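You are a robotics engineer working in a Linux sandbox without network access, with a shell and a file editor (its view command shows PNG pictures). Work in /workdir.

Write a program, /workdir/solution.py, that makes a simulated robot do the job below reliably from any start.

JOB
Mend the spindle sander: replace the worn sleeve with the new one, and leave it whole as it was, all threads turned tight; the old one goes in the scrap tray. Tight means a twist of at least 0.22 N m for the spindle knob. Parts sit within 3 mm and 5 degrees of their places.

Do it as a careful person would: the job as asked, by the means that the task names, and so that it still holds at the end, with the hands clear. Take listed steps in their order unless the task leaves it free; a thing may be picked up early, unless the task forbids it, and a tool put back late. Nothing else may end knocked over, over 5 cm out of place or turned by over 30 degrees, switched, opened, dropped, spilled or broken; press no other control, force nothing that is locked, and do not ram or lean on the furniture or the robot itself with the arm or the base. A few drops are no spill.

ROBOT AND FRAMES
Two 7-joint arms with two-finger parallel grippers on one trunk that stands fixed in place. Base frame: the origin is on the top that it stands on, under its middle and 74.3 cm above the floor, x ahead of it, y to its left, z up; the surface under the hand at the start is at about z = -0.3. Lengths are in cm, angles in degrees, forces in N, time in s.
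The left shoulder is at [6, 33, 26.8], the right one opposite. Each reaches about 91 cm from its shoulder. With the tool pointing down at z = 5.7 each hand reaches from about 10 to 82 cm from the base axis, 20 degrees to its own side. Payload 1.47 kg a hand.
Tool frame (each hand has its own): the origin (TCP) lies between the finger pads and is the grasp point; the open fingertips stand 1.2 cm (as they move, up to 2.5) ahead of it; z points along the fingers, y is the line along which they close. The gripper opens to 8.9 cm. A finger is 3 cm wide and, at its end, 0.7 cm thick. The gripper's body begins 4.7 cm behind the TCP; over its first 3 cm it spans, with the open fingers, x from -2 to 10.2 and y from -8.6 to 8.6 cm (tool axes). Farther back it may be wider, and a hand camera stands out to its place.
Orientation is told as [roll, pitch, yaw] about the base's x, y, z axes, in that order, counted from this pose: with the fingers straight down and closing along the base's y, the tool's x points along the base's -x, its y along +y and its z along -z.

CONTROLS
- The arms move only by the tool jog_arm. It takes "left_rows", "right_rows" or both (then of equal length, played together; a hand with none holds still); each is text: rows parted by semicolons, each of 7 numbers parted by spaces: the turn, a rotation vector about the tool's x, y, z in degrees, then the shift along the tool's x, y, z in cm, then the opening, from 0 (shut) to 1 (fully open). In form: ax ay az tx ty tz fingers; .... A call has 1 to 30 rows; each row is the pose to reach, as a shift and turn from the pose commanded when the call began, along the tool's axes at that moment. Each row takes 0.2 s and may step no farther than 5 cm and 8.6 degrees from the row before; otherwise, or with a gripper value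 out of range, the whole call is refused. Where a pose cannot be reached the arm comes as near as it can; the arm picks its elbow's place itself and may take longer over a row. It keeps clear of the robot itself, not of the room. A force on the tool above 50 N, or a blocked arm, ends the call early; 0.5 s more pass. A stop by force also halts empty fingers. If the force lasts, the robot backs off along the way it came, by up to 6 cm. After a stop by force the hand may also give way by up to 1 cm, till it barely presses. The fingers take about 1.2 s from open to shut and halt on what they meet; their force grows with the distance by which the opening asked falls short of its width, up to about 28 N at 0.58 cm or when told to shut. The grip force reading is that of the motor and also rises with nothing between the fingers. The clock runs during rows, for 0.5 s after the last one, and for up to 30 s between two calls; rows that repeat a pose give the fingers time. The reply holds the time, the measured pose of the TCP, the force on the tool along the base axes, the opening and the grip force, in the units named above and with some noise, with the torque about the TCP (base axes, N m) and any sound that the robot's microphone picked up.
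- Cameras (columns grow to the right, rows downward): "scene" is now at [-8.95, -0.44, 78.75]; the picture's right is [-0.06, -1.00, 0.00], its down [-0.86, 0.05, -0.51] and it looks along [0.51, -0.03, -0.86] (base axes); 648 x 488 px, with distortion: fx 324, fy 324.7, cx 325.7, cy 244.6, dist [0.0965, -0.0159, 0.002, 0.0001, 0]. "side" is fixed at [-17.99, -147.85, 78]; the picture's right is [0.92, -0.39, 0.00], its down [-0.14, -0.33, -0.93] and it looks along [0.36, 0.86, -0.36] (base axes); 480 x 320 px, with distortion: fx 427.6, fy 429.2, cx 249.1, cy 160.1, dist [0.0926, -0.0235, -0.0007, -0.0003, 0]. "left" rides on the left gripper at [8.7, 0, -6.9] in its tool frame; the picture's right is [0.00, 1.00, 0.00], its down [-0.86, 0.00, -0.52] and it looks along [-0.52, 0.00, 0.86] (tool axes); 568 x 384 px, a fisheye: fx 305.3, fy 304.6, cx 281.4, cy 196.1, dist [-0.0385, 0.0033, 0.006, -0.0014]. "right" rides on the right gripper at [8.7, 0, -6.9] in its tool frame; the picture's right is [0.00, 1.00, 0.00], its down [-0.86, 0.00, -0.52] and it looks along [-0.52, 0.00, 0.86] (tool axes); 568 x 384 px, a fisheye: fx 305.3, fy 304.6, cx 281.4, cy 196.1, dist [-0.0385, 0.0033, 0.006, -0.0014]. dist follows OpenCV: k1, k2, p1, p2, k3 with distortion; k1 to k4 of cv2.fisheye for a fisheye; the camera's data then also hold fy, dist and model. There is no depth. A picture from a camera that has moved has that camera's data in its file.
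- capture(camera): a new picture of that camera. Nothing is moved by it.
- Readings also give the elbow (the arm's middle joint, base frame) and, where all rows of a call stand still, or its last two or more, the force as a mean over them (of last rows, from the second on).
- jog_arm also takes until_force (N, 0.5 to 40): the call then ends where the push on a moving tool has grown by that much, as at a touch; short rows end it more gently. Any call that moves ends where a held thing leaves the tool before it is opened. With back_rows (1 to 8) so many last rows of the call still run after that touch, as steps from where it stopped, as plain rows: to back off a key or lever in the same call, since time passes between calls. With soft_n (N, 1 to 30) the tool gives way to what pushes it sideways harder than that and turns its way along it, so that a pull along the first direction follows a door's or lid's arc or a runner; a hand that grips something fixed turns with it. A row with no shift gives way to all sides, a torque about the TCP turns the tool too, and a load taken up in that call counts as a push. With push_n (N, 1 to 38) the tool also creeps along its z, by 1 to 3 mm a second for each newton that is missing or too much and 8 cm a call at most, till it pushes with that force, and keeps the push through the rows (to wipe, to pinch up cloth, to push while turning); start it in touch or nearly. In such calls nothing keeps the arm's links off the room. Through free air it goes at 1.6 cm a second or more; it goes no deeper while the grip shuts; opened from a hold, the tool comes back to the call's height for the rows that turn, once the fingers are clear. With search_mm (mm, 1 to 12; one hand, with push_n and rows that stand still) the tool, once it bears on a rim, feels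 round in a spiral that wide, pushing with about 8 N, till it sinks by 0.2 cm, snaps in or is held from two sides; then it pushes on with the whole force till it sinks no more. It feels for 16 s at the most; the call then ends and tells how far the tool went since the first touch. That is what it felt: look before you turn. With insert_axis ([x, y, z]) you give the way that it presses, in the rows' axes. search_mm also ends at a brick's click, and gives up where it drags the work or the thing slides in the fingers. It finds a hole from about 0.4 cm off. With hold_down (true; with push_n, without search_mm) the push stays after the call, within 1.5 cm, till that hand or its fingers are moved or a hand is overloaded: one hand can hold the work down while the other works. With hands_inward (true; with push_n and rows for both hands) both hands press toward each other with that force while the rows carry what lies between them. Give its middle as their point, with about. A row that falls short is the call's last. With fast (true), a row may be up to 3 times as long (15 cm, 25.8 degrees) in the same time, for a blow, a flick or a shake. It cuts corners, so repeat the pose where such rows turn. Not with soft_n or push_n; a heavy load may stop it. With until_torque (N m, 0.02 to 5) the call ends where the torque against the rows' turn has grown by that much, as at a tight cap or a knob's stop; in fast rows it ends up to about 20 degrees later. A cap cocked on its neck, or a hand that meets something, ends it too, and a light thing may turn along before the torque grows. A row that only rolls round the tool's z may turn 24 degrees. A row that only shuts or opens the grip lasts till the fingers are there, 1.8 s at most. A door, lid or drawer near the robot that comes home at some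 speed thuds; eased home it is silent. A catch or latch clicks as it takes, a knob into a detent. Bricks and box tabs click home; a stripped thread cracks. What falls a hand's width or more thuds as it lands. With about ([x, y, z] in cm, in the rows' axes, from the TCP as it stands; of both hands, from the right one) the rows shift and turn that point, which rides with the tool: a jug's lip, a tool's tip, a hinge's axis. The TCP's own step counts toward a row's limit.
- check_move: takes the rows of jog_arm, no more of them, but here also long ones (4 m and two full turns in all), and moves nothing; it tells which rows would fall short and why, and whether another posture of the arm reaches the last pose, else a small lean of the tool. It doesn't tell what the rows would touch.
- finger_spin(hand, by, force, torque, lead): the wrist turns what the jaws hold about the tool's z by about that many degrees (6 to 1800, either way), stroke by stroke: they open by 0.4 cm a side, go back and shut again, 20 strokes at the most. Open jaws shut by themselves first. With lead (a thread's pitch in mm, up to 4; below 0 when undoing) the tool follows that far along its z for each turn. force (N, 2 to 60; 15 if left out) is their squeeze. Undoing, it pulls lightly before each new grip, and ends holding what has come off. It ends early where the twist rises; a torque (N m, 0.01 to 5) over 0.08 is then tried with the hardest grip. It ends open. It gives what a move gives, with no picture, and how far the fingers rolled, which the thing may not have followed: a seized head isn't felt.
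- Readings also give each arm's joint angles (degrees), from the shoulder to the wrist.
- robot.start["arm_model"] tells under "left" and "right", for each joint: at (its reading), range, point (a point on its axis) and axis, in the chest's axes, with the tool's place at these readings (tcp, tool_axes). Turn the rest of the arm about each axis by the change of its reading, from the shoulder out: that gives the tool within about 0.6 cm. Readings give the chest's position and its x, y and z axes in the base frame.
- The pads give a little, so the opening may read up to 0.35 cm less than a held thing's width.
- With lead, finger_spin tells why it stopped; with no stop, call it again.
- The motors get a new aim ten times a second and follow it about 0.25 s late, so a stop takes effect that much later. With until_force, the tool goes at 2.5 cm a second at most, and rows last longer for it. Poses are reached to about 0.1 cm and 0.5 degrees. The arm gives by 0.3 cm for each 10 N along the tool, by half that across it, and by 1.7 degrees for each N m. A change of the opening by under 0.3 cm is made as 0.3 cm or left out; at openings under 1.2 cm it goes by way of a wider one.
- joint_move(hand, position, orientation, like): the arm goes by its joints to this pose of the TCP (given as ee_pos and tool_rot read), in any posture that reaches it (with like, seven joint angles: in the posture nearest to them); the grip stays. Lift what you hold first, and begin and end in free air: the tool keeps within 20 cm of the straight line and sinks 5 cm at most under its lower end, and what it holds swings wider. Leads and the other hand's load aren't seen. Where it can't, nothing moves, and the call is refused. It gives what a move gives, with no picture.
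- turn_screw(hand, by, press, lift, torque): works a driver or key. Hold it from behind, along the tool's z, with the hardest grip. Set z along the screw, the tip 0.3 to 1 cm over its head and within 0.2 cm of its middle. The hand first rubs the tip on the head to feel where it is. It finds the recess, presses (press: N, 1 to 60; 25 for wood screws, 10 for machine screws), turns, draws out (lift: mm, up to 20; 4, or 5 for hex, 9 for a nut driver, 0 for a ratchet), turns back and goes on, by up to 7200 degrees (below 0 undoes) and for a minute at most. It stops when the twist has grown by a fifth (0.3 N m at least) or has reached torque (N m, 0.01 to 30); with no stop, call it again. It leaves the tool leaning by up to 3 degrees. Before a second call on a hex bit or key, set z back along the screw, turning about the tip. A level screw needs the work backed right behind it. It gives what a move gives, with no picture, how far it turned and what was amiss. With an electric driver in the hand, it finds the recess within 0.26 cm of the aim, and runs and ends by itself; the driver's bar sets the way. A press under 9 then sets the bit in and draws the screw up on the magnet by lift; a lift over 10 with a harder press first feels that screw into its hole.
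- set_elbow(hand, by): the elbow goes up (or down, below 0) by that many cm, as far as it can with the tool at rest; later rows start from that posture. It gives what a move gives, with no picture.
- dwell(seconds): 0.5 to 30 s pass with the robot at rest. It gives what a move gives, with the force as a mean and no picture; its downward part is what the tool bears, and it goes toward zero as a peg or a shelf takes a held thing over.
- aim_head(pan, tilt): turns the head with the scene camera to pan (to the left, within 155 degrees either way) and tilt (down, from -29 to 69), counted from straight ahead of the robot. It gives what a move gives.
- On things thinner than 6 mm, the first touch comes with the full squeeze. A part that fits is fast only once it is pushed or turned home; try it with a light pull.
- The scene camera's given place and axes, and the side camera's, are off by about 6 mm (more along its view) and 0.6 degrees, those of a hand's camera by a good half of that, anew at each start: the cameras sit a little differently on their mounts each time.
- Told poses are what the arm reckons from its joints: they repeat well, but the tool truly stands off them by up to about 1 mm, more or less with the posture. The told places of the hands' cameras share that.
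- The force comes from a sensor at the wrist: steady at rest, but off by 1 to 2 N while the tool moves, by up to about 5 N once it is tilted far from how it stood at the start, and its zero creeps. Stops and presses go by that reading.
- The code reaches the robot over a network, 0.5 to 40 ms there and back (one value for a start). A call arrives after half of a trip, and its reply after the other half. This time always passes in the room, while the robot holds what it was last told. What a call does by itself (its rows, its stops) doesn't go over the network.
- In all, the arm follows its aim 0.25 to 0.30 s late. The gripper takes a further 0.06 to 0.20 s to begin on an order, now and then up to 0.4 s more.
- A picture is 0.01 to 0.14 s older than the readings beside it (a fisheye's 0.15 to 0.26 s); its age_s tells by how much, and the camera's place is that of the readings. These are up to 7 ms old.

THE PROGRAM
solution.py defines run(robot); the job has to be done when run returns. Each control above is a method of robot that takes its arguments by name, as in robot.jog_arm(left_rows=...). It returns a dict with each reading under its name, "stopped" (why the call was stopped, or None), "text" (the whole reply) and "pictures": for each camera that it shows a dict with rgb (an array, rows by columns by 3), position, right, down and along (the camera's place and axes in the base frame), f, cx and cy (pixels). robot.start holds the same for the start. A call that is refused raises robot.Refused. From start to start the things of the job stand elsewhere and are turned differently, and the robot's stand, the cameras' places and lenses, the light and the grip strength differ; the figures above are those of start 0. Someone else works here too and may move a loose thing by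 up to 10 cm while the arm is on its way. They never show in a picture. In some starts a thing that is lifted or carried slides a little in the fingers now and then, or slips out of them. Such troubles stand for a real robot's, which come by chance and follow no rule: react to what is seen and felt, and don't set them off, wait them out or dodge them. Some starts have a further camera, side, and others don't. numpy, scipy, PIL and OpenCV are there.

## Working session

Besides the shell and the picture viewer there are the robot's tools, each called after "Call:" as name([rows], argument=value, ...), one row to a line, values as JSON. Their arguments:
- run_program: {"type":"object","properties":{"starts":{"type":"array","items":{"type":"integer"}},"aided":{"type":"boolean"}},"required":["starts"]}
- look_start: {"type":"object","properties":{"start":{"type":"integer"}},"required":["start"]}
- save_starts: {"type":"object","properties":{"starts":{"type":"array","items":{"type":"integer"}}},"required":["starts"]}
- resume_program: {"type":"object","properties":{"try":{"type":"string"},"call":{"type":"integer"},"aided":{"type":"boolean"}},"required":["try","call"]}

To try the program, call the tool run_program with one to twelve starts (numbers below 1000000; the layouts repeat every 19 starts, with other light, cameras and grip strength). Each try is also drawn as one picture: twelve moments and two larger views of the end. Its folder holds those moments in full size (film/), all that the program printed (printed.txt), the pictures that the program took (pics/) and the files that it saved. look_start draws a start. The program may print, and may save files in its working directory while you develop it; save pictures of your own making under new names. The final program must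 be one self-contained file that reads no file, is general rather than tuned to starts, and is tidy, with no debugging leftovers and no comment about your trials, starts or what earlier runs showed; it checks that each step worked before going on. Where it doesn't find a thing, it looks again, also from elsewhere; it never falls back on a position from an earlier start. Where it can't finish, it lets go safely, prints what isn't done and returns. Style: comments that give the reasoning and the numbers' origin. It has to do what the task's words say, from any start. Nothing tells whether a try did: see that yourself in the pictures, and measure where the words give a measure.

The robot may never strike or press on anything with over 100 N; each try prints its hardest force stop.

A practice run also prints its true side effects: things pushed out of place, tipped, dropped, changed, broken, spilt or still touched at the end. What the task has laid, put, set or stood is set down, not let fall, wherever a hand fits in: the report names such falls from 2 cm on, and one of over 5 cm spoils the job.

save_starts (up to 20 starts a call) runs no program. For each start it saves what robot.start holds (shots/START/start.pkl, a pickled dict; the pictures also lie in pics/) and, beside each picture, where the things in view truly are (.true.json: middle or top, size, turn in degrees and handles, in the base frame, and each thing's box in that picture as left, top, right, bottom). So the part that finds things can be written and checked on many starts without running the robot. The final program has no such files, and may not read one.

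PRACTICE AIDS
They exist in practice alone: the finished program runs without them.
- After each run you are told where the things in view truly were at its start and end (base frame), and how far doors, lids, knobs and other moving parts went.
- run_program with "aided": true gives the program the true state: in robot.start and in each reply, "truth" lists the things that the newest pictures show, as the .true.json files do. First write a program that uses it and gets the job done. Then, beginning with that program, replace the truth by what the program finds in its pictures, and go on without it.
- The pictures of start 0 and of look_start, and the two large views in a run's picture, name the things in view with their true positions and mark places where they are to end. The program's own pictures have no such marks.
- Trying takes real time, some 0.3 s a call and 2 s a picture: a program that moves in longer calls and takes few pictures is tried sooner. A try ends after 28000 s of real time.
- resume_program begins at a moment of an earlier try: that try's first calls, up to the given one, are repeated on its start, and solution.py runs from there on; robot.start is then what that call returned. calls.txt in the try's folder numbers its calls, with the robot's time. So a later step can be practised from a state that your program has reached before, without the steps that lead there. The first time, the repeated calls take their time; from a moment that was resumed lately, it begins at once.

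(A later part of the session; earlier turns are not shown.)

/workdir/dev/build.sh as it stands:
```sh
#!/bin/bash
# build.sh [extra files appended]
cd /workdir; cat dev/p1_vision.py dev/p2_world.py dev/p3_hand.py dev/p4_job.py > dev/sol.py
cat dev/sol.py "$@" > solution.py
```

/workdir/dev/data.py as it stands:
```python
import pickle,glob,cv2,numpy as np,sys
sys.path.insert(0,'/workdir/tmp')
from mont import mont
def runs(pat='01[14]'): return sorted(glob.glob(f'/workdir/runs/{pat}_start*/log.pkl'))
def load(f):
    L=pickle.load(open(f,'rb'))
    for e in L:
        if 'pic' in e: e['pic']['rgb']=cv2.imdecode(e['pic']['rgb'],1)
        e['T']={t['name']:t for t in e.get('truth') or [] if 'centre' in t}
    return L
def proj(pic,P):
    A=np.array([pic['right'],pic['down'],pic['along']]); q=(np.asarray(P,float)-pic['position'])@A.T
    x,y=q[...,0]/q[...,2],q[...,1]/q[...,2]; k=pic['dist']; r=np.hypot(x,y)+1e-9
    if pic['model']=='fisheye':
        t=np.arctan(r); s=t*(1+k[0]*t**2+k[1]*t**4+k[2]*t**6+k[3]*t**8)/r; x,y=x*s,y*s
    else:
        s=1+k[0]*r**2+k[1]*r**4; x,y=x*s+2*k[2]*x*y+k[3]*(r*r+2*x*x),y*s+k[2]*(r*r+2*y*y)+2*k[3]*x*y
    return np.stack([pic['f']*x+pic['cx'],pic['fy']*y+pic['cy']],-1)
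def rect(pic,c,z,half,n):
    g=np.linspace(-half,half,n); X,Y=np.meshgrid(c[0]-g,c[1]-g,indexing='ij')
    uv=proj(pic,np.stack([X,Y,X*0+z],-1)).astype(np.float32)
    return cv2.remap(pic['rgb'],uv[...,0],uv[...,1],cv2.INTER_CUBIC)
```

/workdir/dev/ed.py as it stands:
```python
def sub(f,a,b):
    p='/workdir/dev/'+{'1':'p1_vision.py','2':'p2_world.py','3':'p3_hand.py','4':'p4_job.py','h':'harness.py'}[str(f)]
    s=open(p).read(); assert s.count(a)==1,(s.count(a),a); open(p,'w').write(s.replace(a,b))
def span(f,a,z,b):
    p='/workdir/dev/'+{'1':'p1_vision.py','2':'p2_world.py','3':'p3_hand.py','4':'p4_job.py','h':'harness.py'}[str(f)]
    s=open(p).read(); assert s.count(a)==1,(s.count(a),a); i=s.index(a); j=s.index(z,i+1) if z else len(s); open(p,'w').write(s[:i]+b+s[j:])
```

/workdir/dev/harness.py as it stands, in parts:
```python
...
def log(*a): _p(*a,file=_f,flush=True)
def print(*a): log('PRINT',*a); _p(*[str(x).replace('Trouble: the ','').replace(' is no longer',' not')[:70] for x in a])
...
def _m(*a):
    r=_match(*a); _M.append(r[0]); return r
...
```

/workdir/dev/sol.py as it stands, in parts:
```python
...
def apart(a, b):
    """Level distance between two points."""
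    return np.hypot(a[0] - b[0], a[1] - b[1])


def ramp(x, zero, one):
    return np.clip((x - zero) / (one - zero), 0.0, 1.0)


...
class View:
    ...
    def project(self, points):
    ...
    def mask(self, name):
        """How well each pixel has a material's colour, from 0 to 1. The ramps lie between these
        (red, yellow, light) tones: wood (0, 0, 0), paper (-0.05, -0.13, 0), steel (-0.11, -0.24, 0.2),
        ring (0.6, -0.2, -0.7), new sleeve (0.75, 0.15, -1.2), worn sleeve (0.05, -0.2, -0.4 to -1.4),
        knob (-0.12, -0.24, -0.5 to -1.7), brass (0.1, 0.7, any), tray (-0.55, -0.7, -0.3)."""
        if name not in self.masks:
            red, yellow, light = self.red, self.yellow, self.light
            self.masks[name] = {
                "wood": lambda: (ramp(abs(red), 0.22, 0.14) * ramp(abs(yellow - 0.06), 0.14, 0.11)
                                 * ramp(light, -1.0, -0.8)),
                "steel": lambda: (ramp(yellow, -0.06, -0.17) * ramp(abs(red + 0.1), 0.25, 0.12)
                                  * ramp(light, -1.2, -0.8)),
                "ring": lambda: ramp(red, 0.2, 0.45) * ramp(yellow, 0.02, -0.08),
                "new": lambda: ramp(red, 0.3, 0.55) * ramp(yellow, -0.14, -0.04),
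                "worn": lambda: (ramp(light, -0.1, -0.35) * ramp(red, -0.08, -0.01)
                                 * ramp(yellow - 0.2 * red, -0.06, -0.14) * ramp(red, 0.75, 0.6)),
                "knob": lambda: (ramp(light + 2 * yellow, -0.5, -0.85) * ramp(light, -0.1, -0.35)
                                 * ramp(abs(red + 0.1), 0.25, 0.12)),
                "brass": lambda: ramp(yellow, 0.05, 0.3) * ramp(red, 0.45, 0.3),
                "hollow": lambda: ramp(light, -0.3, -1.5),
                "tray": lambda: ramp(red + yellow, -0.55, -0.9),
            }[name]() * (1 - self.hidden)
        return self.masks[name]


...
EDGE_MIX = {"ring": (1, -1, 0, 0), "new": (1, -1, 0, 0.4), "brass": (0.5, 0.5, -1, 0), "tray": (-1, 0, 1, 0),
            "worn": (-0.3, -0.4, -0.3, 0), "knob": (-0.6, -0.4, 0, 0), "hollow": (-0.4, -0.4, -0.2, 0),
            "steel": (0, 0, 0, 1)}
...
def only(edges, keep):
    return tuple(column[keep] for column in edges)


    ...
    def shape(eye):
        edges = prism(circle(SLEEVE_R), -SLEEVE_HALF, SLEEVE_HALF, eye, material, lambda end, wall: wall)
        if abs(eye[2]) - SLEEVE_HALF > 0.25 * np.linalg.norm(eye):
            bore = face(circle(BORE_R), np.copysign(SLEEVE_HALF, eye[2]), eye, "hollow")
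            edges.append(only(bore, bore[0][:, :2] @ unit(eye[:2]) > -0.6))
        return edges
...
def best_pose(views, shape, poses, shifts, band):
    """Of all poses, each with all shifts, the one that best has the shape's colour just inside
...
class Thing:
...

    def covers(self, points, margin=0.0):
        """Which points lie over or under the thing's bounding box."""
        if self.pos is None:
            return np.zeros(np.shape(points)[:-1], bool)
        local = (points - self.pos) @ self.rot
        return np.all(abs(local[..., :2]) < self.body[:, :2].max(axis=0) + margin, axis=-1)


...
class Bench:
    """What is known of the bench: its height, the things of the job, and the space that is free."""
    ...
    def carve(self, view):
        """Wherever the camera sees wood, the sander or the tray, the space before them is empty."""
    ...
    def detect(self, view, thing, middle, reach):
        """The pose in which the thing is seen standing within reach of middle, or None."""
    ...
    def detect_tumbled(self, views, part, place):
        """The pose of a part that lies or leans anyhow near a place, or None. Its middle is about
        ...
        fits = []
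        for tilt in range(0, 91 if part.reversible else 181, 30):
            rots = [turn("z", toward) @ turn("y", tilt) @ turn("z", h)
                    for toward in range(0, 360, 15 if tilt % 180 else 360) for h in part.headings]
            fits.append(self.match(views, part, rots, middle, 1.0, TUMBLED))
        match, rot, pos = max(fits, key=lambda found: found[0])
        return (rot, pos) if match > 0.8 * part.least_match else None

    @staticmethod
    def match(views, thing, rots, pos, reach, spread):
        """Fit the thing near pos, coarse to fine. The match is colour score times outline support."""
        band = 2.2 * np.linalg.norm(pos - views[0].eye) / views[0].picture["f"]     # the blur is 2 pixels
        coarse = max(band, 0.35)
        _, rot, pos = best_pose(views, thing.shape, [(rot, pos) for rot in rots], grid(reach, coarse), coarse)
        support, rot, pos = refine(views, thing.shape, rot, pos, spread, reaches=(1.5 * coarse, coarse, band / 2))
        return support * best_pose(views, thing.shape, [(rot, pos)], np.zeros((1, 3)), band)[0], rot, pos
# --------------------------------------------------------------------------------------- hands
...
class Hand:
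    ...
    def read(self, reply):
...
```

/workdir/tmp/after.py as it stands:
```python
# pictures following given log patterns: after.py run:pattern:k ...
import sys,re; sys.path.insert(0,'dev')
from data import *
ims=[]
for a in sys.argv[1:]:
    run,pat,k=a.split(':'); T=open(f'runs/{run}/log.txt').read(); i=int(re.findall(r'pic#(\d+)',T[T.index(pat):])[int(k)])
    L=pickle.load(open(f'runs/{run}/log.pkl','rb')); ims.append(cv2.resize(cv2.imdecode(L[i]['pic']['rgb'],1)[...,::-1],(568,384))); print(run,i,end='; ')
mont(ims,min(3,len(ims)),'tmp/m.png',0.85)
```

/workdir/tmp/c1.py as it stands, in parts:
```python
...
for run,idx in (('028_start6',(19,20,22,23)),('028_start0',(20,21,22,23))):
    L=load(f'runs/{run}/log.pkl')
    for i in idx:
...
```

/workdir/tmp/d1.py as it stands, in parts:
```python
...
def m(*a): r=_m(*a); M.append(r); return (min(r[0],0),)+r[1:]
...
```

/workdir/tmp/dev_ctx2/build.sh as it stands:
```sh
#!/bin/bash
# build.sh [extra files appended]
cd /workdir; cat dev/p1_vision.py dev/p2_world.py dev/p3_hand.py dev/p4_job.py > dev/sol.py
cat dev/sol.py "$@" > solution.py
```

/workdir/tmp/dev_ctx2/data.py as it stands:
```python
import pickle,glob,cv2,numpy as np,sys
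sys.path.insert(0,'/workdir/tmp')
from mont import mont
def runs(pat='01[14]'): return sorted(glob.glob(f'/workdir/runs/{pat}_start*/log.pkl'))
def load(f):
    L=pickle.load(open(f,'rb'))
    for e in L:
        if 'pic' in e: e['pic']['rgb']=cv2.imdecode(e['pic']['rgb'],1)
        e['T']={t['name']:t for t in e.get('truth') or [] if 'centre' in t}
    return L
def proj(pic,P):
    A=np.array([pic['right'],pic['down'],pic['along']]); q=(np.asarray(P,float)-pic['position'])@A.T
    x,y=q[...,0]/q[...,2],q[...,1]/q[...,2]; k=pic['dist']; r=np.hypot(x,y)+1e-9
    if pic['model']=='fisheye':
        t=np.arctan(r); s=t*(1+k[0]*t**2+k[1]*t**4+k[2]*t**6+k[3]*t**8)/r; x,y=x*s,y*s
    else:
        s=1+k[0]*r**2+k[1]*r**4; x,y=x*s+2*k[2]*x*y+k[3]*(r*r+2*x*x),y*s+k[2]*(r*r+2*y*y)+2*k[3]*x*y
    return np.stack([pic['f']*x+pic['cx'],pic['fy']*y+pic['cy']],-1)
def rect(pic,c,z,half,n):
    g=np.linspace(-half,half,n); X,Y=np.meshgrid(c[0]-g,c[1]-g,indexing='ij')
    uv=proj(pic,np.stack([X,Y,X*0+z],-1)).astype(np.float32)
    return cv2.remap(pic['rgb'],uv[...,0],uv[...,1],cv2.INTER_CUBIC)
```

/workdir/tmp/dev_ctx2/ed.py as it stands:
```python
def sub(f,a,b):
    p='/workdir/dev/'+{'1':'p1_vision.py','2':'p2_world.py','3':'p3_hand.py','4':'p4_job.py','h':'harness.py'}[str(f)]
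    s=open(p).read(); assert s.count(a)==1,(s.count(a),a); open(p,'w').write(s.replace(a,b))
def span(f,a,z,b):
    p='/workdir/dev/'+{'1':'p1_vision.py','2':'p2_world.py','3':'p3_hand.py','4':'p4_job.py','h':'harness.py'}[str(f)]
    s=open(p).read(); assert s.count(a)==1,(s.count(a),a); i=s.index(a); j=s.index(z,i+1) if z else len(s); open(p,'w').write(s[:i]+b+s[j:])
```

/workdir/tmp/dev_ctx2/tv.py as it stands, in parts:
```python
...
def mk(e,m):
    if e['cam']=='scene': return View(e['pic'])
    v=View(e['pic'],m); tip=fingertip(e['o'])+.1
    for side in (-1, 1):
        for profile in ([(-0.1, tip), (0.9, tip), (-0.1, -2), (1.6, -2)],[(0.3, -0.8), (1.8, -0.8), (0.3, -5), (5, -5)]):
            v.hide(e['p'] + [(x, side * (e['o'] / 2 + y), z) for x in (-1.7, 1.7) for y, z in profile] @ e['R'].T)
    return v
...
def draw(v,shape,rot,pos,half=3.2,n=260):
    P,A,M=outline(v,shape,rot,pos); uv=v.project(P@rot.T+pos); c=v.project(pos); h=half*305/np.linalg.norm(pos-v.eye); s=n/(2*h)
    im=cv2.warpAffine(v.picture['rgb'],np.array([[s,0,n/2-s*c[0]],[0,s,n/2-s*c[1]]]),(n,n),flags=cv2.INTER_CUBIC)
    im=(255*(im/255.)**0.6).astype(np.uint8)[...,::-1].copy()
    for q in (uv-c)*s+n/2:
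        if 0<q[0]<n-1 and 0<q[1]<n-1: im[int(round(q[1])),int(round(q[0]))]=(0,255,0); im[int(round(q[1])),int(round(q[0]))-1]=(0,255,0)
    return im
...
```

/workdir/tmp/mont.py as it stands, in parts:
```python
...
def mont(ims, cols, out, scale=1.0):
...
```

```bash
cd /workdir; grep -n -A40 "choose right \[16.8" runs/030_start0/log.txt | cut -c1-200 | head -70; python tmp/after.py "030_start3:DROP worn:2" "030_start3:DROP worn:3" "030_start3:DROP worn:4" "030_start3:DROP worn:5" "030_start0:choose right [16.8:0" "030_start0:choose right [16.8:1"
```

```text
241:  choose right [16.8, -1.9, 6.6, 314.5, 45.0]
242-    252 jog r  t=396.4 p=[28.73, -19.33, 20.63] r=[-0.1, -0.2, -0.4] f=[-0.1, 0.1, -1.0] mz=-0.01 o=4.07 g=9.5 q3,7=-5,-145  
243-    253 jog r  t=399.2 p=[16.82, -1.95, 21.31] r=[0.0, 44.8, -45.4] f=[0.4, 0.5, -0.7] mz=0.0 o=4.03 g=9.4 q3,7=-3,-117  
244-set_down 
245-    254 jog r {'until_force': 2.5} t=402.6 p=[16.81, -1.93, 14.53] r=[0.1, 44.8, -45.3] f=[-0.2, 0.9, -0.2] mz=0.0 o=4.03 g=8.7 q3,7=-3,-128  
246-    255 jog r {'until_force': 2.5} t=405.9 p=[16.82, -1.95, 7.73] r=[0.0, 44.8, -45.4] f=[0.1, 0.6, -0.2] mz=0.0 o=4.03 g=8.5 q3,7=-2,-143  
247-    256 jog r {'until_force': 2.5} t=408.4 p=[16.88, -1.96, 6.68] r=[0.1, 44.7, -45.3] f=[0.1, 0.7, 0.1] mz=0.0 o=4.03 g=8.7 q3,7=-2,-146 stopped in row 10 (right hand): the force on the tool chan
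248-    257 jog r  t=409.6 p=[16.88, -1.96, 6.67] r=[0.1, 44.7, -45.3] f=[0.0, 0.8, 0.2] mz=-0.01 o=5.4 g=0.1 q3,7=-2,-146  
249-find worn sleeve
250-    259 jog r  t=413.8 p=[16.58, -1.65, 17.76] r=[0.5, 0.2, -108.5] f=[-0.4, 0.5, -0.7] mz=-0.01 o=5.4 g=0.1 q3,7=45,-22  
251-    260 set r {'hand': 'right', 'by': 30} t=415.2 p=[16.56, -1.64, 17.66] r=[0.5, 0.1, -108.5] f=[-0.6, 0.2, -0.7] mz=-0.01 o=5.4 g=0.0 q3,7=14,-5  
252-    262 pic#39 right
253-  sight worn sleeve False match=([0.28, 0.05], 2) pos=[16.52, -1.63, 3.91] tilt=11.3 err=[-0.48, 0.37, 0.41] truetilt=0
254-    264 jog r  t=418.4 p=[16.52, -1.61, 25.73] r=[0.0, 0.0, -108.5] f=[-0.4, 0.8, -1.0] mz=-0.01 o=5.4 g=0.1 q3,7=13,-6  
255-    266 pic#40 right
256-  sight worn sleeve False match=([0.2, 0.08, 0.06], 8) pos=[16.52, -1.63, 3.91] tilt=11.3 err=[-0.48, 0.37, 0.41] truetilt=0
257-    268 jog r  t=424.1 p=[30.52, -0.19, 19.7] r=[0.1, -0.3, 133.1] f=[0.1, 0.6, -0.8] mz=-0.01 o=5.4 g=0.1 q3,7=22,96  
258-    270 pic#41 right
259-    272 jog r  t=429.2 p=[30.5, -0.16, 19.66] r=[-0.3, 0.1, -126.9] f=[-0.3, 0.3, -0.9] mz=-0.02 o=5.4 g=0.0 q3,7=17,-3  
260-    274 pic#42 right
261-    276 jog r  t=434.3 p=[30.53, -0.16, 19.65] r=[-0.1, 0.3, -26.8] f=[0.0, 0.1, -0.7] mz=-0.02 o=5.4 g=0.1 q3,7=11,-102  
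262-    278 pic#43 right
263-  examine worn sleeve False at [31.0, -0.0, 4.0] match=([0.05, 0.02, 0.01], 4) err=[13.52, 1.87, 0.77] truetilt=0
264-    280 jog r  t=439.8 p=[36.12, -1.59, 17.93] r=[-0.3, -0.1, -130.6] f=[-0.4, 0.1, -0.5] mz=-0.02 o=5.4 g=0.0 q3,7=13,-4  
265-    281 jog r  t=443.5 p=[42.06, -4.18, 30.73] r=[0.0, -0.1, 118.6] f=[0.1, 0.1, -0.8] mz=-0.01 o=5.4 g=0.1 q3,7=14,99  
266-    283 pic#44 right
267-    285 jog r  t=448.7 p=[42.08, -4.19, 27.8] r=[-0.2, 0.0, -141.3] f=[-0.4, -0.1, -0.4] mz=-0.01 o=5.4 g=0.1 q3,7=12,-1  
268-    287 pic#45 right
269-    289 jog r  t=453.8 p=[41.99, -4.16, 27.76] r=[-0.2, 0.0, -41.3] f=[-0.4, 0.3, -1.0] mz=-0.01 o=5.4 g=0.0 q3,7=10,-100  
270-    291 pic#46 right
271-  examine worn sleeve False at [42.0, -4.0, 4.0] match=([0.02, 0.02, 0.01], 4) err=[25.02, -2.13, 0.77] truetilt=0
272-    292 pic#47 scene
273-  sight worn sleeve False match=([0.2, 0.16, 0.15], 6) pos=[16.52, -1.63, 3.91] tilt=11.3 err=[-0.48, 0.37, 0.41] truetilt=0
274-    294 jog r  t=459.3 p=[44.11, -5.13, 30.73] r=[-0.1, -0.1, -143.9] f=[0.0, 0.3, -1.0] mz=-0.01 o=5.4 g=0.0 q3,7=11,-0  
275-    295 jog r  t=462.9 p=[46.05, -6.15, 30.75] r=[0.1, 0.0, 113.9] f=[-0.3, 0.6, -0.6] mz=-0.01 o=5.4 g=0.1 q3,7=11,100  
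276-    297 pic#48 right
277-    299 jog r  t=468.0 p=[46.0, -6.2, 30.71] r=[0.0, -0.1, -146.2] f=[-0.1, 0.4, -0.9] mz=-0.01 o=5.4 g=0.0 q3,7=12,0  
278-    301 pic#49 right
279-    303 jog r  t=473.2 p=[46.06, -6.16, 30.72] r=[0.0, 0.0, -46.2] f=[-0.3, -0.1, -0.7] mz=-0.01 o=5.4 g=0.1 q3,7=13,-100  
280-    305 pic#50 right
281-  examine worn sleeve False at [46.0, -6.0, -0.0] match=([0.02, 0.02, 0.01], 4) err=[29.02, -4.13, -3.83] truetilt=0
030_start3 41; 030_start3 42; 030_start3 43; 030_start3 44; 030_start0 39; 030_start0 40; 
```

View /workdir/tmp/m.png

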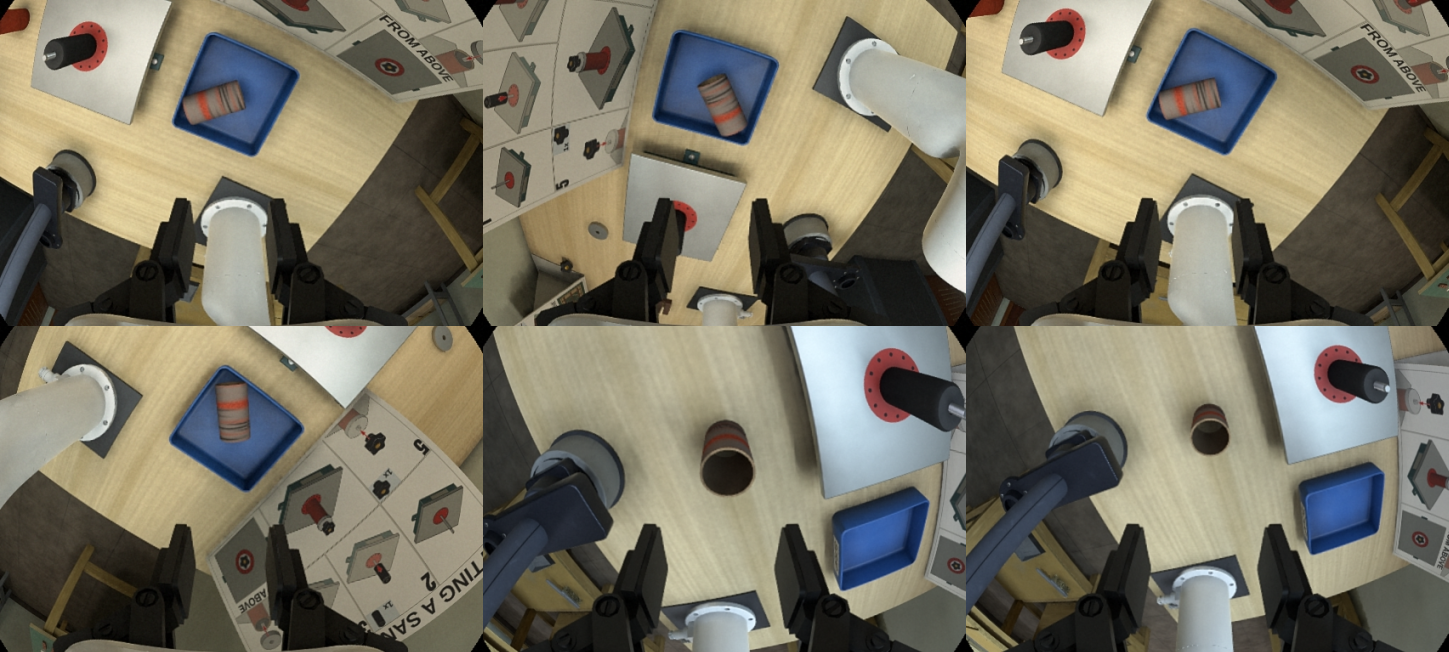

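```bash
cd /workdir; cat > tmp/w1.py <<'E'
import sys; sys.path.insert(0,'dev')
from tv import *
ims=[]
for run,idx in (('030_start3',[41,42,44]),('030_start9',[60,61,62]),('030_start0',[39,40,33,34])):
    L=load(f'runs/{run}/log.pkl')
    import re
    T=open(f'runs/{run}/log.txt').read(); ii=[int(x) for x in re.findall(r'pic#(\d+)',T[T.index('DROP worn'):])]
    if run.endswith('9'): idx=ii[3:6]
    for i in idx:
        e=L[i]; v=mk(e,e['mount']); t=e['T'].get('worn sleeve')
        if not t: continue
        p=np.array(t['centre']); c=v.project(p); h=6.5*305/np.linalg.norm(p-v.eye); n=200; s=n/(2*h)
        M=np.array([[s,0,n/2-s*c[0]],[0,s,n/2-s*c[1]]])
        W=lambda im: cv2.warpAffine(im,M,(n,n))
        g=lambda im,a,b: cv2.applyColorMap((np.clip((W(im)-a)/(b-a),0,1)*255).astype(np.uint8),cv2.COLORMAP_TURBO)
        ims+= [W(v.picture['rgb'])[...,::-1],g(v.mask('worn'),0,1),g(v.red,-.3,.5),g(v.yellow,-.4,.2),g(v.light,-1.5,.3)]
mont(ims,10,'tmp/m.png',0.8)
E
python tmp/w1.py; cat tmp/d1.py
```

```text
# offline: standing detection, true & false matches
import sys; sys.path.insert(0,'dev')
from tv import *
from multiprocessing import Pool
N={'knob':'spindle knob','washer':'drum washer','new sleeve':'new sleeve','worn sleeve':'worn sleeve'}
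M=[]; _m=Bench.match
def m(*a): r=_m(*a); M.append(r); return (min(r[0],0),)+r[1:]
Bench.match=staticmethod(m)
def one(f):
    L=load(f); b=Bench(); out=[]; T={}
    for i,e in enumerate(L):
        b.sander.rot,b.sander.pos=e['sander']; b.tray.rot,b.tray.pos=e['tray']; v=mk(e,e['mount']); T.update(e['T'])
        if e['load']: continue
        b.carve(v)
        if i<13 or e['p'][2]<16 or i>45: continue
        b.knob.seated=False
        for t in b.parts:
            tr=T[N[t.name]]; c=np.array(tr['centre']); near=apart(c,e['p'])<9 and apart(c,b.sander.pos)>3
            if not near and i%5: continue
            M.clear(); b.detect(v,t,e['p'],30)
            if near and tr['tilt']<5 and e['cam']!='scene': out.append((t.name,'true',max([r[0] for r in M if apart(r[2],c)<1]+[0]),f[14:-8],i))
            bad=[r for r in M if apart(r[2],c)>1 or 20<tr['tilt']<160 or (t is b.knob and tr['tilt']>20)]
            if bad: r=max(bad,key=lambda r:r[0]); out.append((t.name,'false',r[0],f[14:-8],i,round(apart(r[2],c)),tr['tilt']))
    return out
R=sum(Pool(2).map(one,runs('022')+runs('028')),[])
for n in N:
    a=sorted([r for r in R if r[:2]==(n,'true')],key=lambda r:r[2]); b=sorted([r for r in R if r[:2]==(n,'false')],key=lambda r:-r[2])
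    print(n,len(a),'med',round(a[len(a)//2][2],2),'low',[(round(float(r[2]),2),*r[3:]) for r in a[:3]],'\n   false',len(b),[(round(float(r[2]),2),*r[3:]) for r in b[:4]])
```

View /workdir/tmp/m.png

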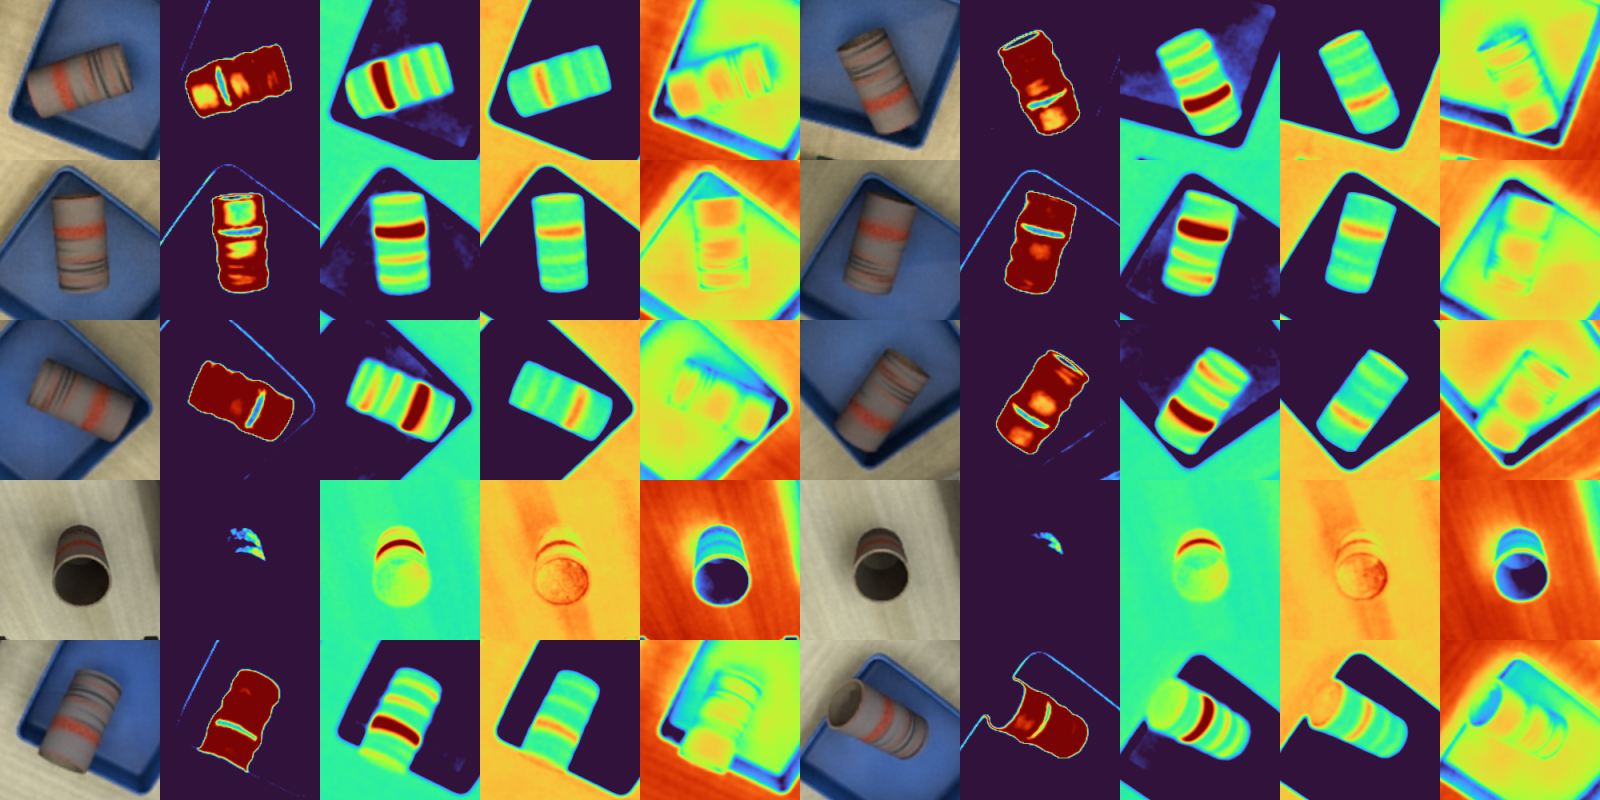

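```bash
cd /workdir; cat > tmp/e1.py <<'E'
# offline: all logged examines
import sys,re; sys.path.insert(0,'dev')
from tv import *
from multiprocessing import Pool
N={'knob':'spindle knob','washer':'drum washer','new sleeve':'new sleeve','worn sleeve':'worn sleeve'}
M=[]; _m=Bench.match
def m(*a): r=_m(*a); M.append(r); return r
Bench.match=staticmethod(m)
def one(f):
    L=pickle.load(open(f,'rb')); b=Bench(); out=[]; pics=[]; nf=0
    for l in open(f[:-3]+'txt'):
        k=re.search(r'pic#(\d+)',l)
        if k: pics.append(int(k[1]))
        k=re.match(r'  examine (.*) (True|False) at (\[.*?\])',l)
        if k and k[1] in sys.argv[2:]:
            es=[L[i] for i in pics[-3:]]; T={}
            for e in L[:pics[-1]+1]: T.update({t['name']:t for t in e['truth'] or [] if 'centre' in t})
            t=[p for p in b.parts if p.name==k[1]][0]; c=np.array(T[N[t.name]]['centre']); place=np.array(eval(k[3])); near=apart(c,place)<5
            if not near:
                nf+=1
                if nf>12: continue
            for e in es: e['pic']['rgb']=cv2.imdecode(e['pic']['rgb'],1)
            b.sander.rot,b.sander.pos=e['sander']; b.tray.rot,b.tray.pos=e['tray']; b.knob.seated=False
            M.clear(); b.detect_tumbled([mk(e,e['mount']) for e in es],t,place); r=max(M,key=lambda r:r[0])
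            out.append((t.name,near,round(float(r[0]),2),round(float(np.linalg.norm(r[2]-c)),1),T[N[t.name]]['tilt'],f[14:-8],pics[-1]))
    return out
R=sum(Pool(2).map(one,runs(sys.argv[1])),[])
for n in sys.argv[2:]:
    print(n,'near',[r[2:] for r in R if r[:2]==(n,True)],'\n false',sorted([r[2:] for r in R if r[:2]==(n,False)])[::-1][:4])
E
cd dev; python - <<'E'
from ed import *
sub(1,'''                "worn": lambda: (ramp(light, -0.1, -0.35) * ramp(red, -0.08, -0.01)
                                 * ramp(yellow - 0.2 * red, -0.06, -0.14) * ramp(red, 0.75, 0.6)),''','''                "worn": lambda: (ramp(light, -0.05, -0.25) * ramp(red, -0.08, -0.01) * ramp(red, 0.75, 0.6)
                                 * ramp(yellow - 0.2 * red + 0.15 * light, -0.1, -0.17)),''')
sub(1,'"worn": (-0.3, -0.4, -0.3, 0)','"worn": (-0.3, -0.4, -0.3, 0.6)')
E
cd ..; dev/build.sh; time python tmp/e1.py "0[23][089]" "worn sleeve"; time python tmp/d1.py
```

```text
worn sleeve near [(0.71, 0.2, 90, '029_start3', 66), (0.73, 0.2, 90, '029_start3', 219), (0.5, 0.1, 62, '029_start6', 23), (0.44, 0.2, 90, '029_start9', 28), (0.45, 0.2, 90, '029_start9', 35), (0.46, 0.2, 90, '029_start9', 42), (0.45, 0.2, 90, '029_start9', 49), (0.45, 0.2, 90, '029_start9', 56), (0.63, 0.2, 57, '030_start0', 34), (0.57, 0.2, 57, '030_start0', 37), (0.29, 0.4, 0, '030_start0', 64), (0.36, 0.3, 0, '030_start0', 157), (0.06, 1.9, 0, '030_start0', 178), (0.55, 0.0, 0, '030_start0', 236), (0.74, 0.2, 90, '030_start3', 44), (0.75, 0.2, 90, '030_start3', 115), (0.73, 0.2, 90, '030_start3', 189), (0.72, 0.2, 90, '030_start9', 60), (0.74, 0.2, 90, '030_start9', 81), (0.7, 0.2, 90, '030_start9', 134), (0.7, 0.2, 90, '030_start9', 199), (0.65, 0.2, 90, '030_start9', 206)] 
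 false [(0.57, 0.0, 0, '030_start0', 87), (0.16, 47.3, 0, '030_start0', 53), (0.1, 47.2, 0, '030_start0', 60), (0.07, 25.7, 90, '029_start3', 101)]
knob 18 med 0.89 low [(0.83, '022_start18', 33), (0.84, '022_start18', 14), (0.85, '022_start9', 14)] 
   false 69 [(0.41, '028_start9', 25, 37, 90), (0.38, '028_start3', 15, 0, 180), (0.28, '028_start3', 38, 0, 180), (0.28, '028_start6', 14, 30, 0)]
washer 25 med 0.83 low [(0.63, '022_start8', 29), (0.66, '022_start8', 15), (0.8, '022_start6', 26)] 
   false 67 [(0.82, '028_start6', 20, 32, 0), (0.75, '028_start9', 35, 27, 0), (0.74, '028_start9', 25, 3, 0), (0.63, '028_start9', 40, 31, 0)]
new sleeve 19 med 0.67 low [(0.39, '028_start6', 25), (0.46, '028_start0', 29), (0.5, '022_start8', 20)] 
   false 3 [(0.11, '028_start0', 20, 33, 0), (0.09, '028_start9', 15, 4, 0), (0.02, '028_start6', 35, 24, 0)]
worn sleeve 9 med 0.56 low [(0.51, '022_start7', 19), (0.52, '022_start2', 19), (0.54, '028_start3', 24)] 
   false 72 [(0.35, '028_start9', 20, 16, 0), (0.35, '022_start9', 20, 37, 0), (0.34, '028_start0', 15, 18, 0), (0.32, '022_start18', 20, 39, 0)]
real	0m21.231s
user	0m37.417s
sys	0m0.754s

real	0m43.387s
user	1m20.688s
sys	0m0.348s
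```

```bash
cd /workdir; cat > tmp/d2.py <<'E'
import sys; sys.path.insert(0,'dev')
from tv import *
N={'knob':'spindle knob','washer':'drum washer','new':'new sleeve','worn':'worn sleeve'}
M=[]; _m=Bench.match
def m(*a): r=_m(*a); M.append(r); return (min(r[0],0),)+r[1:]
Bench.match=staticmethod(m)
ims=[]
for a in sys.argv[1:]:
    run,i,n,w=a.split(':'); i=int(i); L=load(f'runs/{run}/log.pkl'); b=Bench(); T={}
    for e in L[:i+1]:
        b.sander.rot,b.sander.pos=e['sander']; b.tray.rot,b.tray.pos=e['tray']; v=mk(e,e['mount']); T.update(e['T'])
        if not e['load']: b.carve(v)
    b.knob.seated=False; t=getattr(b,n); c=np.array(T[N[n]]['centre']); M.clear(); b.detect(v,t,e['p'],30)
    r=max([r for r in M if (apart(r[2],c)>1)==(w=='f')],key=lambda r:r[0]); print(a,round(r[0],2),r[2].round(1),c); ims.append(draw(v,t.shape,r[1],r[2],6))
mont(ims,5,'tmp/m.png',1)
E
python tmp/d2.py 028_start6:20:washer:f 028_start9:35:washer:f 028_start9:25:washer:f 028_start9:40:washer:f 028_start9:20:worn:f 022_start9:20:worn:f 028_start0:15:worn:f 022_start18:20:worn:f 028_start6:25:new:t 028_start0:29:new:t
```

```text
028_start6:20:washer:f 0.82 [24.1  8.3  4.5] [32.  39.1 -0.1]
028_start9:35:washer:f 0.75 [ 9.7 26.5  0. ] [31.8 10.2  4.6]
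028_start9:25:washer:f 0.74 [34.1 11.8  0. ] [31.8 10.2  4.6]
028_start9:40:washer:f 0.63 [ 10.5 -11.8   0. ] [31.8 10.2  4.6]
028_start9:20:worn:f 0.35 [27.1 20.2  3.4] [26.7  4.7  8. ]
022_start9:20:worn:f 0.35 [27.1 20.3  3.4] [ 24.3 -17.    3.8]
028_start0:15:worn:f 0.34 [37.8 17.8  3.5] [34.   0.5  8.1]
022_start18:20:worn:f 0.32 [17.5 16.5  3.3] [ 24.8 -22.2   3.7]
028_start6:25:new:t 0.39 [43.1 21.4  3.3] [43.1 21.3  3.3]
028_start0:29:new:t 0.46 [37.9 17.8  3.5] [37.9 17.8  3.5]
```

View /workdir/tmp/m.png

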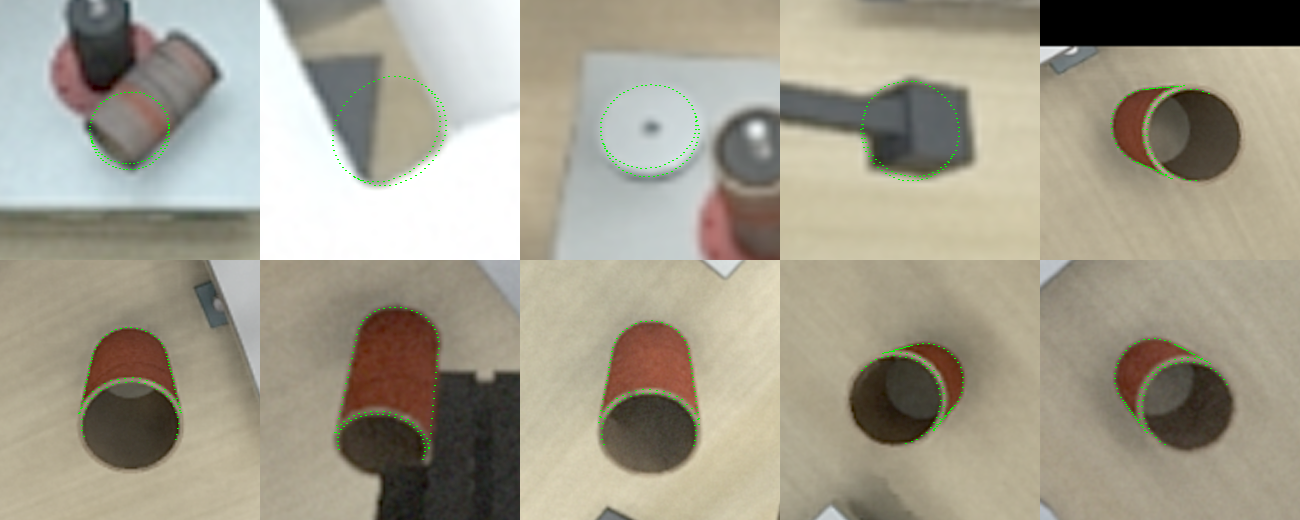

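```bash
cd /workdir/dev; python - <<'E'
from ed import *
sub(2,'''        return support * best_pose(views, thing.shape, [(rot, pos)], np.zeros((1, 3)), band)[0], rot, pos''','''        return support * best_pose(views, thing.own_shape, [(rot, pos)], np.zeros((1, 3)), band)[0], rot, pos''')
sub(2,'''    def covers(self, points, margin=0.0):''','''    def own_shape(self, eye):
        """The edges of its own colour: only these tell the two sleeves apart."""
        return [only(edges, edges[2] == self.material) for edges in self.shape(eye)]

    def covers(self, points, margin=0.0):''')
E
cd ..; dev/build.sh; python tmp/e1.py "0[23][089]" "worn sleeve" "new sleeve" knob washer | sed "s/, '0\(..\)_start/ \1s/g; s/', / /g"; python tmp/d1.py
```

```text
worn sleeve near [(0.71, 0.2, 90 29s3 66), (0.73, 0.2, 90 29s3 219), (0.52, 0.1, 62 29s6 23), (0.44, 0.2, 90 29s9 28), (0.45, 0.2, 90 29s9 35), (0.46, 0.2, 90 29s9 42), (0.45, 0.2, 90 29s9 49), (0.45, 0.2, 90 29s9 56), (0.71, 0.2, 57 30s0 34), (0.64, 0.2, 57 30s0 37), (0.23, 0.4, 0 30s0 64), (0.28, 0.3, 0 30s0 157), (0.06, 1.9, 0 30s0 178), (0.51, 0.0, 0 30s0 236), (0.74, 0.2, 90 30s3 44), (0.75, 0.2, 90 30s3 115), (0.73, 0.2, 90 30s3 189), (0.72, 0.2, 90 30s9 60), (0.78, 0.2, 90 30s9 81), (0.7, 0.2, 90 30s9 134), (0.7, 0.2, 90 30s9 199), (0.65, 0.2, 90 30s9 206)] 
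 false [(0.18, 47.0, 0 30s0 53), (0.12, 47.2, 0 30s0 60), (0.08, 25.7, 90 29s3 101), (0.08, 21.7, 90 30s3 51)]
new sleeve near [(0.03, 3.7, 0 29s6 38), (0.03, 5.9, 0 29s6 67), (0.03, 4.6, 0 29s6 87), (0.03, 4.4, 0 29s6 128), (0.03, 4.9, 0 29s6 131)] 
 false [(0.1, 2.7, 0 29s6 53), (0.09, 3.0, 0 29s6 108), (0.0, 33.9, 0 29s6 100), (0.0, 31.5, 0 29s6 93)]
knob near [(0.96, 0.2, 180 29s3 18), (0.71, 0.2, 58 29s9 19), (0.79, 0.2, 56 30s0 25), (0.8, 0.2, 57 30s3 35), (0.92, 0.2, 57 30s9 51)] 
 false [(0.28, 34.5, 57 30s9 22), (0.26, 20.9, 57 30s9 40), (0.22, 36.7, 90 29s0 57), (0.21, 59.9, 57 30s9 26)]
washer near [] 
 false []
knob 18 med 0.86 low [(0.78, '022_start18', 33), (0.8, '022_start18', 14), (0.82, '022_start9', 14)] 
   false 69 [(0.56, '028_start9', 25, 37, 90), (0.51, '028_start3', 15, 0, 180), (0.38, '028_start3', 38, 0, 180), (0.38, '028_start6', 14, 30, 0)]
washer 25 med 0.83 low [(0.63, '022_start8', 29), (0.66, '022_start8', 15), (0.8, '022_start6', 26)] 
   false 67 [(0.82, '028_start6', 20, 32, 0), (0.75, '028_start9', 35, 27, 0), (0.74, '028_start9', 25, 3, 0), (0.63, '028_start9', 40, 31, 0)]
new sleeve 19 med 0.67 low [(0.33, '028_start6', 25), (0.45, '028_start0', 29), (0.46, '022_start8', 20)] 
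   false 3 [(0.15, '028_start0', 20, 33, 0), (0.13, '028_start9', 15, 4, 0), (0.04, '028_start6', 35, 24, 0)]
worn sleeve 9 med 0.5 low [(0.43, '022_start2', 19), (0.44, '022_start7', 19), (0.48, '022_start6', 19)] 
   false 72 [(0.39, '028_start6', 20, 2, 90), (0.37, '028_start9', 25, 3, 0), (0.3, '028_start9', 20, 16, 0), (0.26, '028_start0', 21, 12, 60)]
```

```bash
cd /workdir/dev; python - <<'E'
from ed import *
sub(2,'''        return support * best_pose(views, thing.own_shape, [(rot, pos)], np.zeros((1, 3)), band)[0], rot, pos''','''        whole, own = (best_pose(views, shape, [(rot, pos)], np.zeros((1, 3)), band)[0]
                      for shape in (thing.shape, thing.own_shape))
        return support * min(whole, 1.5 * own), rot, pos''')
sub(1,'ramp(red, 0.75, 0.6)','ramp(red, 0.5, 0.35)')
E
cd ..; dev/build.sh; python tmp/e1.py "0[23][089]" "worn sleeve"  | sed "s/, '0\(..\)_start/ \1s/g; s/', / /g"; python tmp/d1.py
```

```text
worn sleeve near [(0.71, 0.2, 90 29s3 66), (0.72, 0.1, 90 29s3 219), (0.38, 0.1, 62 29s6 23), (0.43, 0.2, 90 29s9 28), (0.44, 0.2, 90 29s9 35), (0.44, 0.1, 90 29s9 42), (0.44, 0.2, 90 29s9 49), (0.43, 0.2, 90 29s9 56), (0.15, 3.0, 57 30s0 34), (0.54, 0.2, 57 30s0 37), (0.29, 0.4, 0 30s0 64), (0.36, 0.3, 0 30s0 157), (0.06, 1.9, 0 30s0 178), (0.42, 0.2, 0 30s0 236), (0.44, 0.5, 90 30s3 44), (0.44, 0.4, 90 30s3 115), (0.44, 0.4, 90 30s3 189), (0.24, 3.1, 90 30s9 60), (0.7, 0.2, 90 30s9 81), (0.22, 2.9, 90 30s9 134), (0.22, 2.9, 90 30s9 199), (0.22, 3.1, 90 30s9 206)] 
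 false [(0.57, 0.0, 0 30s0 87), (0.16, 47.3, 0 30s0 53), (0.1, 47.2, 0 30s0 60), (0.07, 18.9, 90 30s3 80)]
knob 18 med 0.89 low [(0.83, '022_start18', 33), (0.84, '022_start18', 14), (0.85, '022_start9', 14)] 
   false 69 [(0.41, '028_start9', 25, 37, 90), (0.38, '028_start3', 15, 0, 180), (0.28, '028_start3', 38, 0, 180), (0.28, '028_start6', 14, 30, 0)]
washer 25 med 0.83 low [(0.63, '022_start8', 29), (0.66, '022_start8', 15), (0.8, '022_start6', 26)] 
   false 67 [(0.82, '028_start6', 20, 32, 0), (0.75, '028_start9', 35, 27, 0), (0.74, '028_start9', 25, 3, 0), (0.63, '028_start9', 40, 31, 0)]
new sleeve 19 med 0.67 low [(0.39, '028_start6', 25), (0.46, '028_start0', 29), (0.5, '022_start8', 20)] 
   false 3 [(0.11, '028_start0', 20, 33, 0), (0.09, '028_start9', 15, 4, 0), (0.02, '028_start6', 35, 24, 0)]
worn sleeve 9 med 0.55 low [(0.51, '022_start7', 19), (0.52, '022_start2', 19), (0.54, '028_start3', 24)] 
   false 68 [(0.31, '028_start6', 20, 2, 90), (0.24, '028_start0', 21, 21, 60), (0.15, '028_start9', 25, 22, 0), (0.12, '022_start9', 15, 41, 0)]
```

```bash
cd /workdir/dev; python - <<'E'
from ed import *
sub(2,'''        whole, own = (best_pose(views, shape, [(rot, pos)], np.zeros((1, 3)), band)[0]
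                      for shape in (thing.shape, thing.own_shape))
        return support * min(whole, 1.5 * own), rot, pos''','''        alike = (self.worn, self.new) if thing in (self.worn, self.new) else (thing,)   # only colour tells them apart
        scores = {one: best_pose(views, one.shape, [(rot, pos)], np.zeros((1, 3)), band)[0] for one in alike}
        return support * scores[thing] * (scores[thing] == max(scores.values())), rot, pos''')
sub(2,'''    @staticmethod
    def match(views,''','''    def match(self, views,''')
sub(2,'''    def own_shape(self, eye):
        """The edges of its own colour: only these tell the two sleeves apart."""
        return [only(edges, edges[2] == self.material) for edges in self.shape(eye)]

''','')
sub(1,'ramp(red, 0.5, 0.35)','ramp(red, 0.9, 0.75)')
E
cd ..; sed -i 's/staticmethod(\(_\?m\))/\1/' tmp/e1.py tmp/d1.py tmp/d2.py dev/harness.py; dev/build.sh; python tmp/e1.py "0[23][089]" "worn sleeve"  | sed "s/, '0\(..\)_start/ \1s/g; s/', / /g"; python tmp/d1.py
```

```text
worn sleeve near [(0.71, 0.2, 90 29s3 66), (0.74, 0.2, 90 29s3 219), (0.49, 0.1, 62 29s6 23), (0.45, 0.2, 90 29s9 28), (0.46, 0.2, 90 29s9 35), (0.46, 0.1, 90 29s9 42), (0.45, 0.2, 90 29s9 49), (0.46, 0.2, 90 29s9 56), (0.63, 0.2, 57 30s0 34), (0.57, 0.2, 57 30s0 37), (0.29, 0.4, 0 30s0 64), (0.36, 0.3, 0 30s0 157), (0.06, 1.9, 0 30s0 178), (0.55, 0.0, 0 30s0 236), (0.74, 0.2, 90 30s3 44), (0.75, 0.2, 90 30s3 115), (0.73, 0.2, 90 30s3 189), (0.72, 0.2, 90 30s9 60), (0.74, 0.2, 90 30s9 81), (0.72, 0.2, 90 30s9 134), (0.71, 0.2, 90 30s9 199), (0.65, 0.2, 90 30s9 206)] 
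 false [(0.57, 0.0, 0 30s0 87), (0.16, 47.3, 0 30s0 53), (0.1, 47.2, 0 30s0 60), (0.08, 26.0, 90 30s9 98)]
knob 18 med 0.89 low [(0.83, '022_start18', 33), (0.84, '022_start18', 14), (0.85, '022_start9', 14)] 
   false 69 [(0.41, '028_start9', 25, 37, 90), (0.38, '028_start3', 15, 0, 180), (0.28, '028_start3', 38, 0, 180), (0.28, '028_start6', 14, 30, 0)]
washer 25 med 0.83 low [(0.63, '022_start8', 29), (0.66, '022_start8', 15), (0.8, '022_start6', 26)] 
   false 67 [(0.82, '028_start6', 20, 32, 0), (0.75, '028_start9', 35, 27, 0), (0.74, '028_start9', 25, 3, 0), (0.63, '028_start9', 40, 31, 0)]
new sleeve 19 med 0.67 low [(0.39, '028_start6', 25), (0.46, '028_start0', 29), (0.5, '022_start8', 20)] 
   false 3 [(0.11, '028_start0', 20, 33, 0), (0.09, '028_start9', 15, 4, 0), (0.0, '028_start6', 35, 24, 0)]
worn sleeve 9 med 0.56 low [(0.51, '022_start7', 19), (0.52, '022_start2', 19), (0.54, '028_start3', 24)] 
   false 72 [(0.32, '028_start6', 20, 2, 90), (0.28, '028_start9', 25, 3, 0), (0.2, '028_start0', 21, 12, 60), (0.17, '028_start0', 24, 20, 60)]
```

```bash
cd /workdir; for f in $(grep -l "no longer in the f" runs/02[0-7]*/log.txt runs/01*/log.txt 2>/dev/null); do if ! grep -q DROP $f; then echo $f; grep -B3 "no longer in the f" $f | cut -c1-230 | head -8; fi; done; python tmp/d2.py 030_start0:39:worn:t 030_start0:40:worn:t
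```

```text
runs/025_start1/log.txt
PRINT Trouble: the left hand didn't get where it was sent. stopped in row 6 (left hand): the force on the tool passed its limit at 76 N (the readings are from after the stop); the commanded pose is now the measured one
  choose left [32.1, 32.0, 2.3, 264.1, 0.0]
    449 jog l  t=710.5 p=[24.46, 6.69, 16.68] r=[-0.3, 0.0, -96.7] f=[11.4, 9.9, 1.9] mz=0.1 o=0.0 g=22.2 q3,7=40,119 stopped in row 6 (left hand): the force on the tool passed its limit at 63 N (the readings are from after the  [
PRINT Trouble: the knob is no longer in the fingers
runs/025_start5/log.txt
PRINT Trouble: the left hand didn't get where it was sent. stopped in row 6 (left hand): the force on the tool passed its limit at 71 N (the readings are from after the stop); the commanded pose is now the measured one
  choose left [52.0, 18.1, 2.5, 180.2, 0.0]
    319 jog l  t=454.2 p=[36.6, 1.53, 21.86] r=[-0.1, 0.3, -126.0] f=[-0.1, 0.0, 0.1] mz=-0.01 o=0.0 g=22.0 q3,7=23,98 stopped in row 7 (left hand): the held thing left the tool; the commanded pose is now the measured one ['stops 
PRINT Trouble: the knob is no longer in the fingers
--
  grip washer sup=([], 0) in=[0.02, 0.01, 1.86]
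  choose left [17.0, 9.0, 1.9, 105.0, 0.0]
    327 jog l  t=471.3 p=[34.52, -0.36, 18.32] r=[0.0, -0.1, 29.8] f=[-7.5, 6.2, 21.9] mz=-0.04 o=2.4 g=9.0 q3,7=14,-101 stopped in row 4 (left hand): the held thing left the tool; the commanded pose is now the measured one ['stop
runs/027_start19/log.txt
  grip washer sup=([], 0) in=[0.02, -0.0, 1.92]
  choose left [32.0, 28.0, 1.7, 90.0, 0.0]
    134 jog l  t=222.0 p=[31.89, 27.99, 16.56] r=[0.1, 0.2, 90.2] f=[-0.7, 0.1, -0.1] mz=0.01 o=3.16 g=0.7 q3,7=-2,-78 stopped in row 17 (left hand): the held thing left the tool; the commanded pose is now the measured one ['heard
PRINT Trouble: the washer is no longer in the fingers
runs/027_start23/log.txt
  grip washer sup=([0.91], 1) in=[-0.02, -0.03, 1.88]
  choose left [25.8, 0.9, 16.1, 165.0, 0.0]
    213 jog l  t=344.1 p=[41.05, 23.98, 6.91] r=[-0.1, 0.2, 165.2] f=[-0.3, 0.4, 0.2] mz=0.0 o=2.77 g=1.3 q3,7=-4,0 stopped in row 5 (left hand): the held thing left the tool; the commanded pose is now the measured one 
PRINT Trouble: the washer is no longer in the fingers
runs/019_start10/log.txt
  grip washer sup=([0.9], 1) in=[0.04, 0.05, 1.85]
  choose left [33.0, 13.2, 15.2, 150.0, 0.0]
    229 jog l  t=367.2 p=[42.63, 39.56, 6.5] r=[0.0, 0.0, -165.2] f=[0.2, -0.2, -0.5] mz=0.0 o=2.59 g=1.6 q3,7=4,5 stopped in row 5 (left hand): the held thing left the tool; the commanded pose is now the measured one 
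PRINT Trouble: the washer is no longer in the fingers
030_start0:39:worn:t 0.71 [17.  -2.1  3.5] [17.  -2.   3.5]
030_start0:40:worn:t 0.54 [17.  -2.1  3.5] [17.  -2.   3.5]
```

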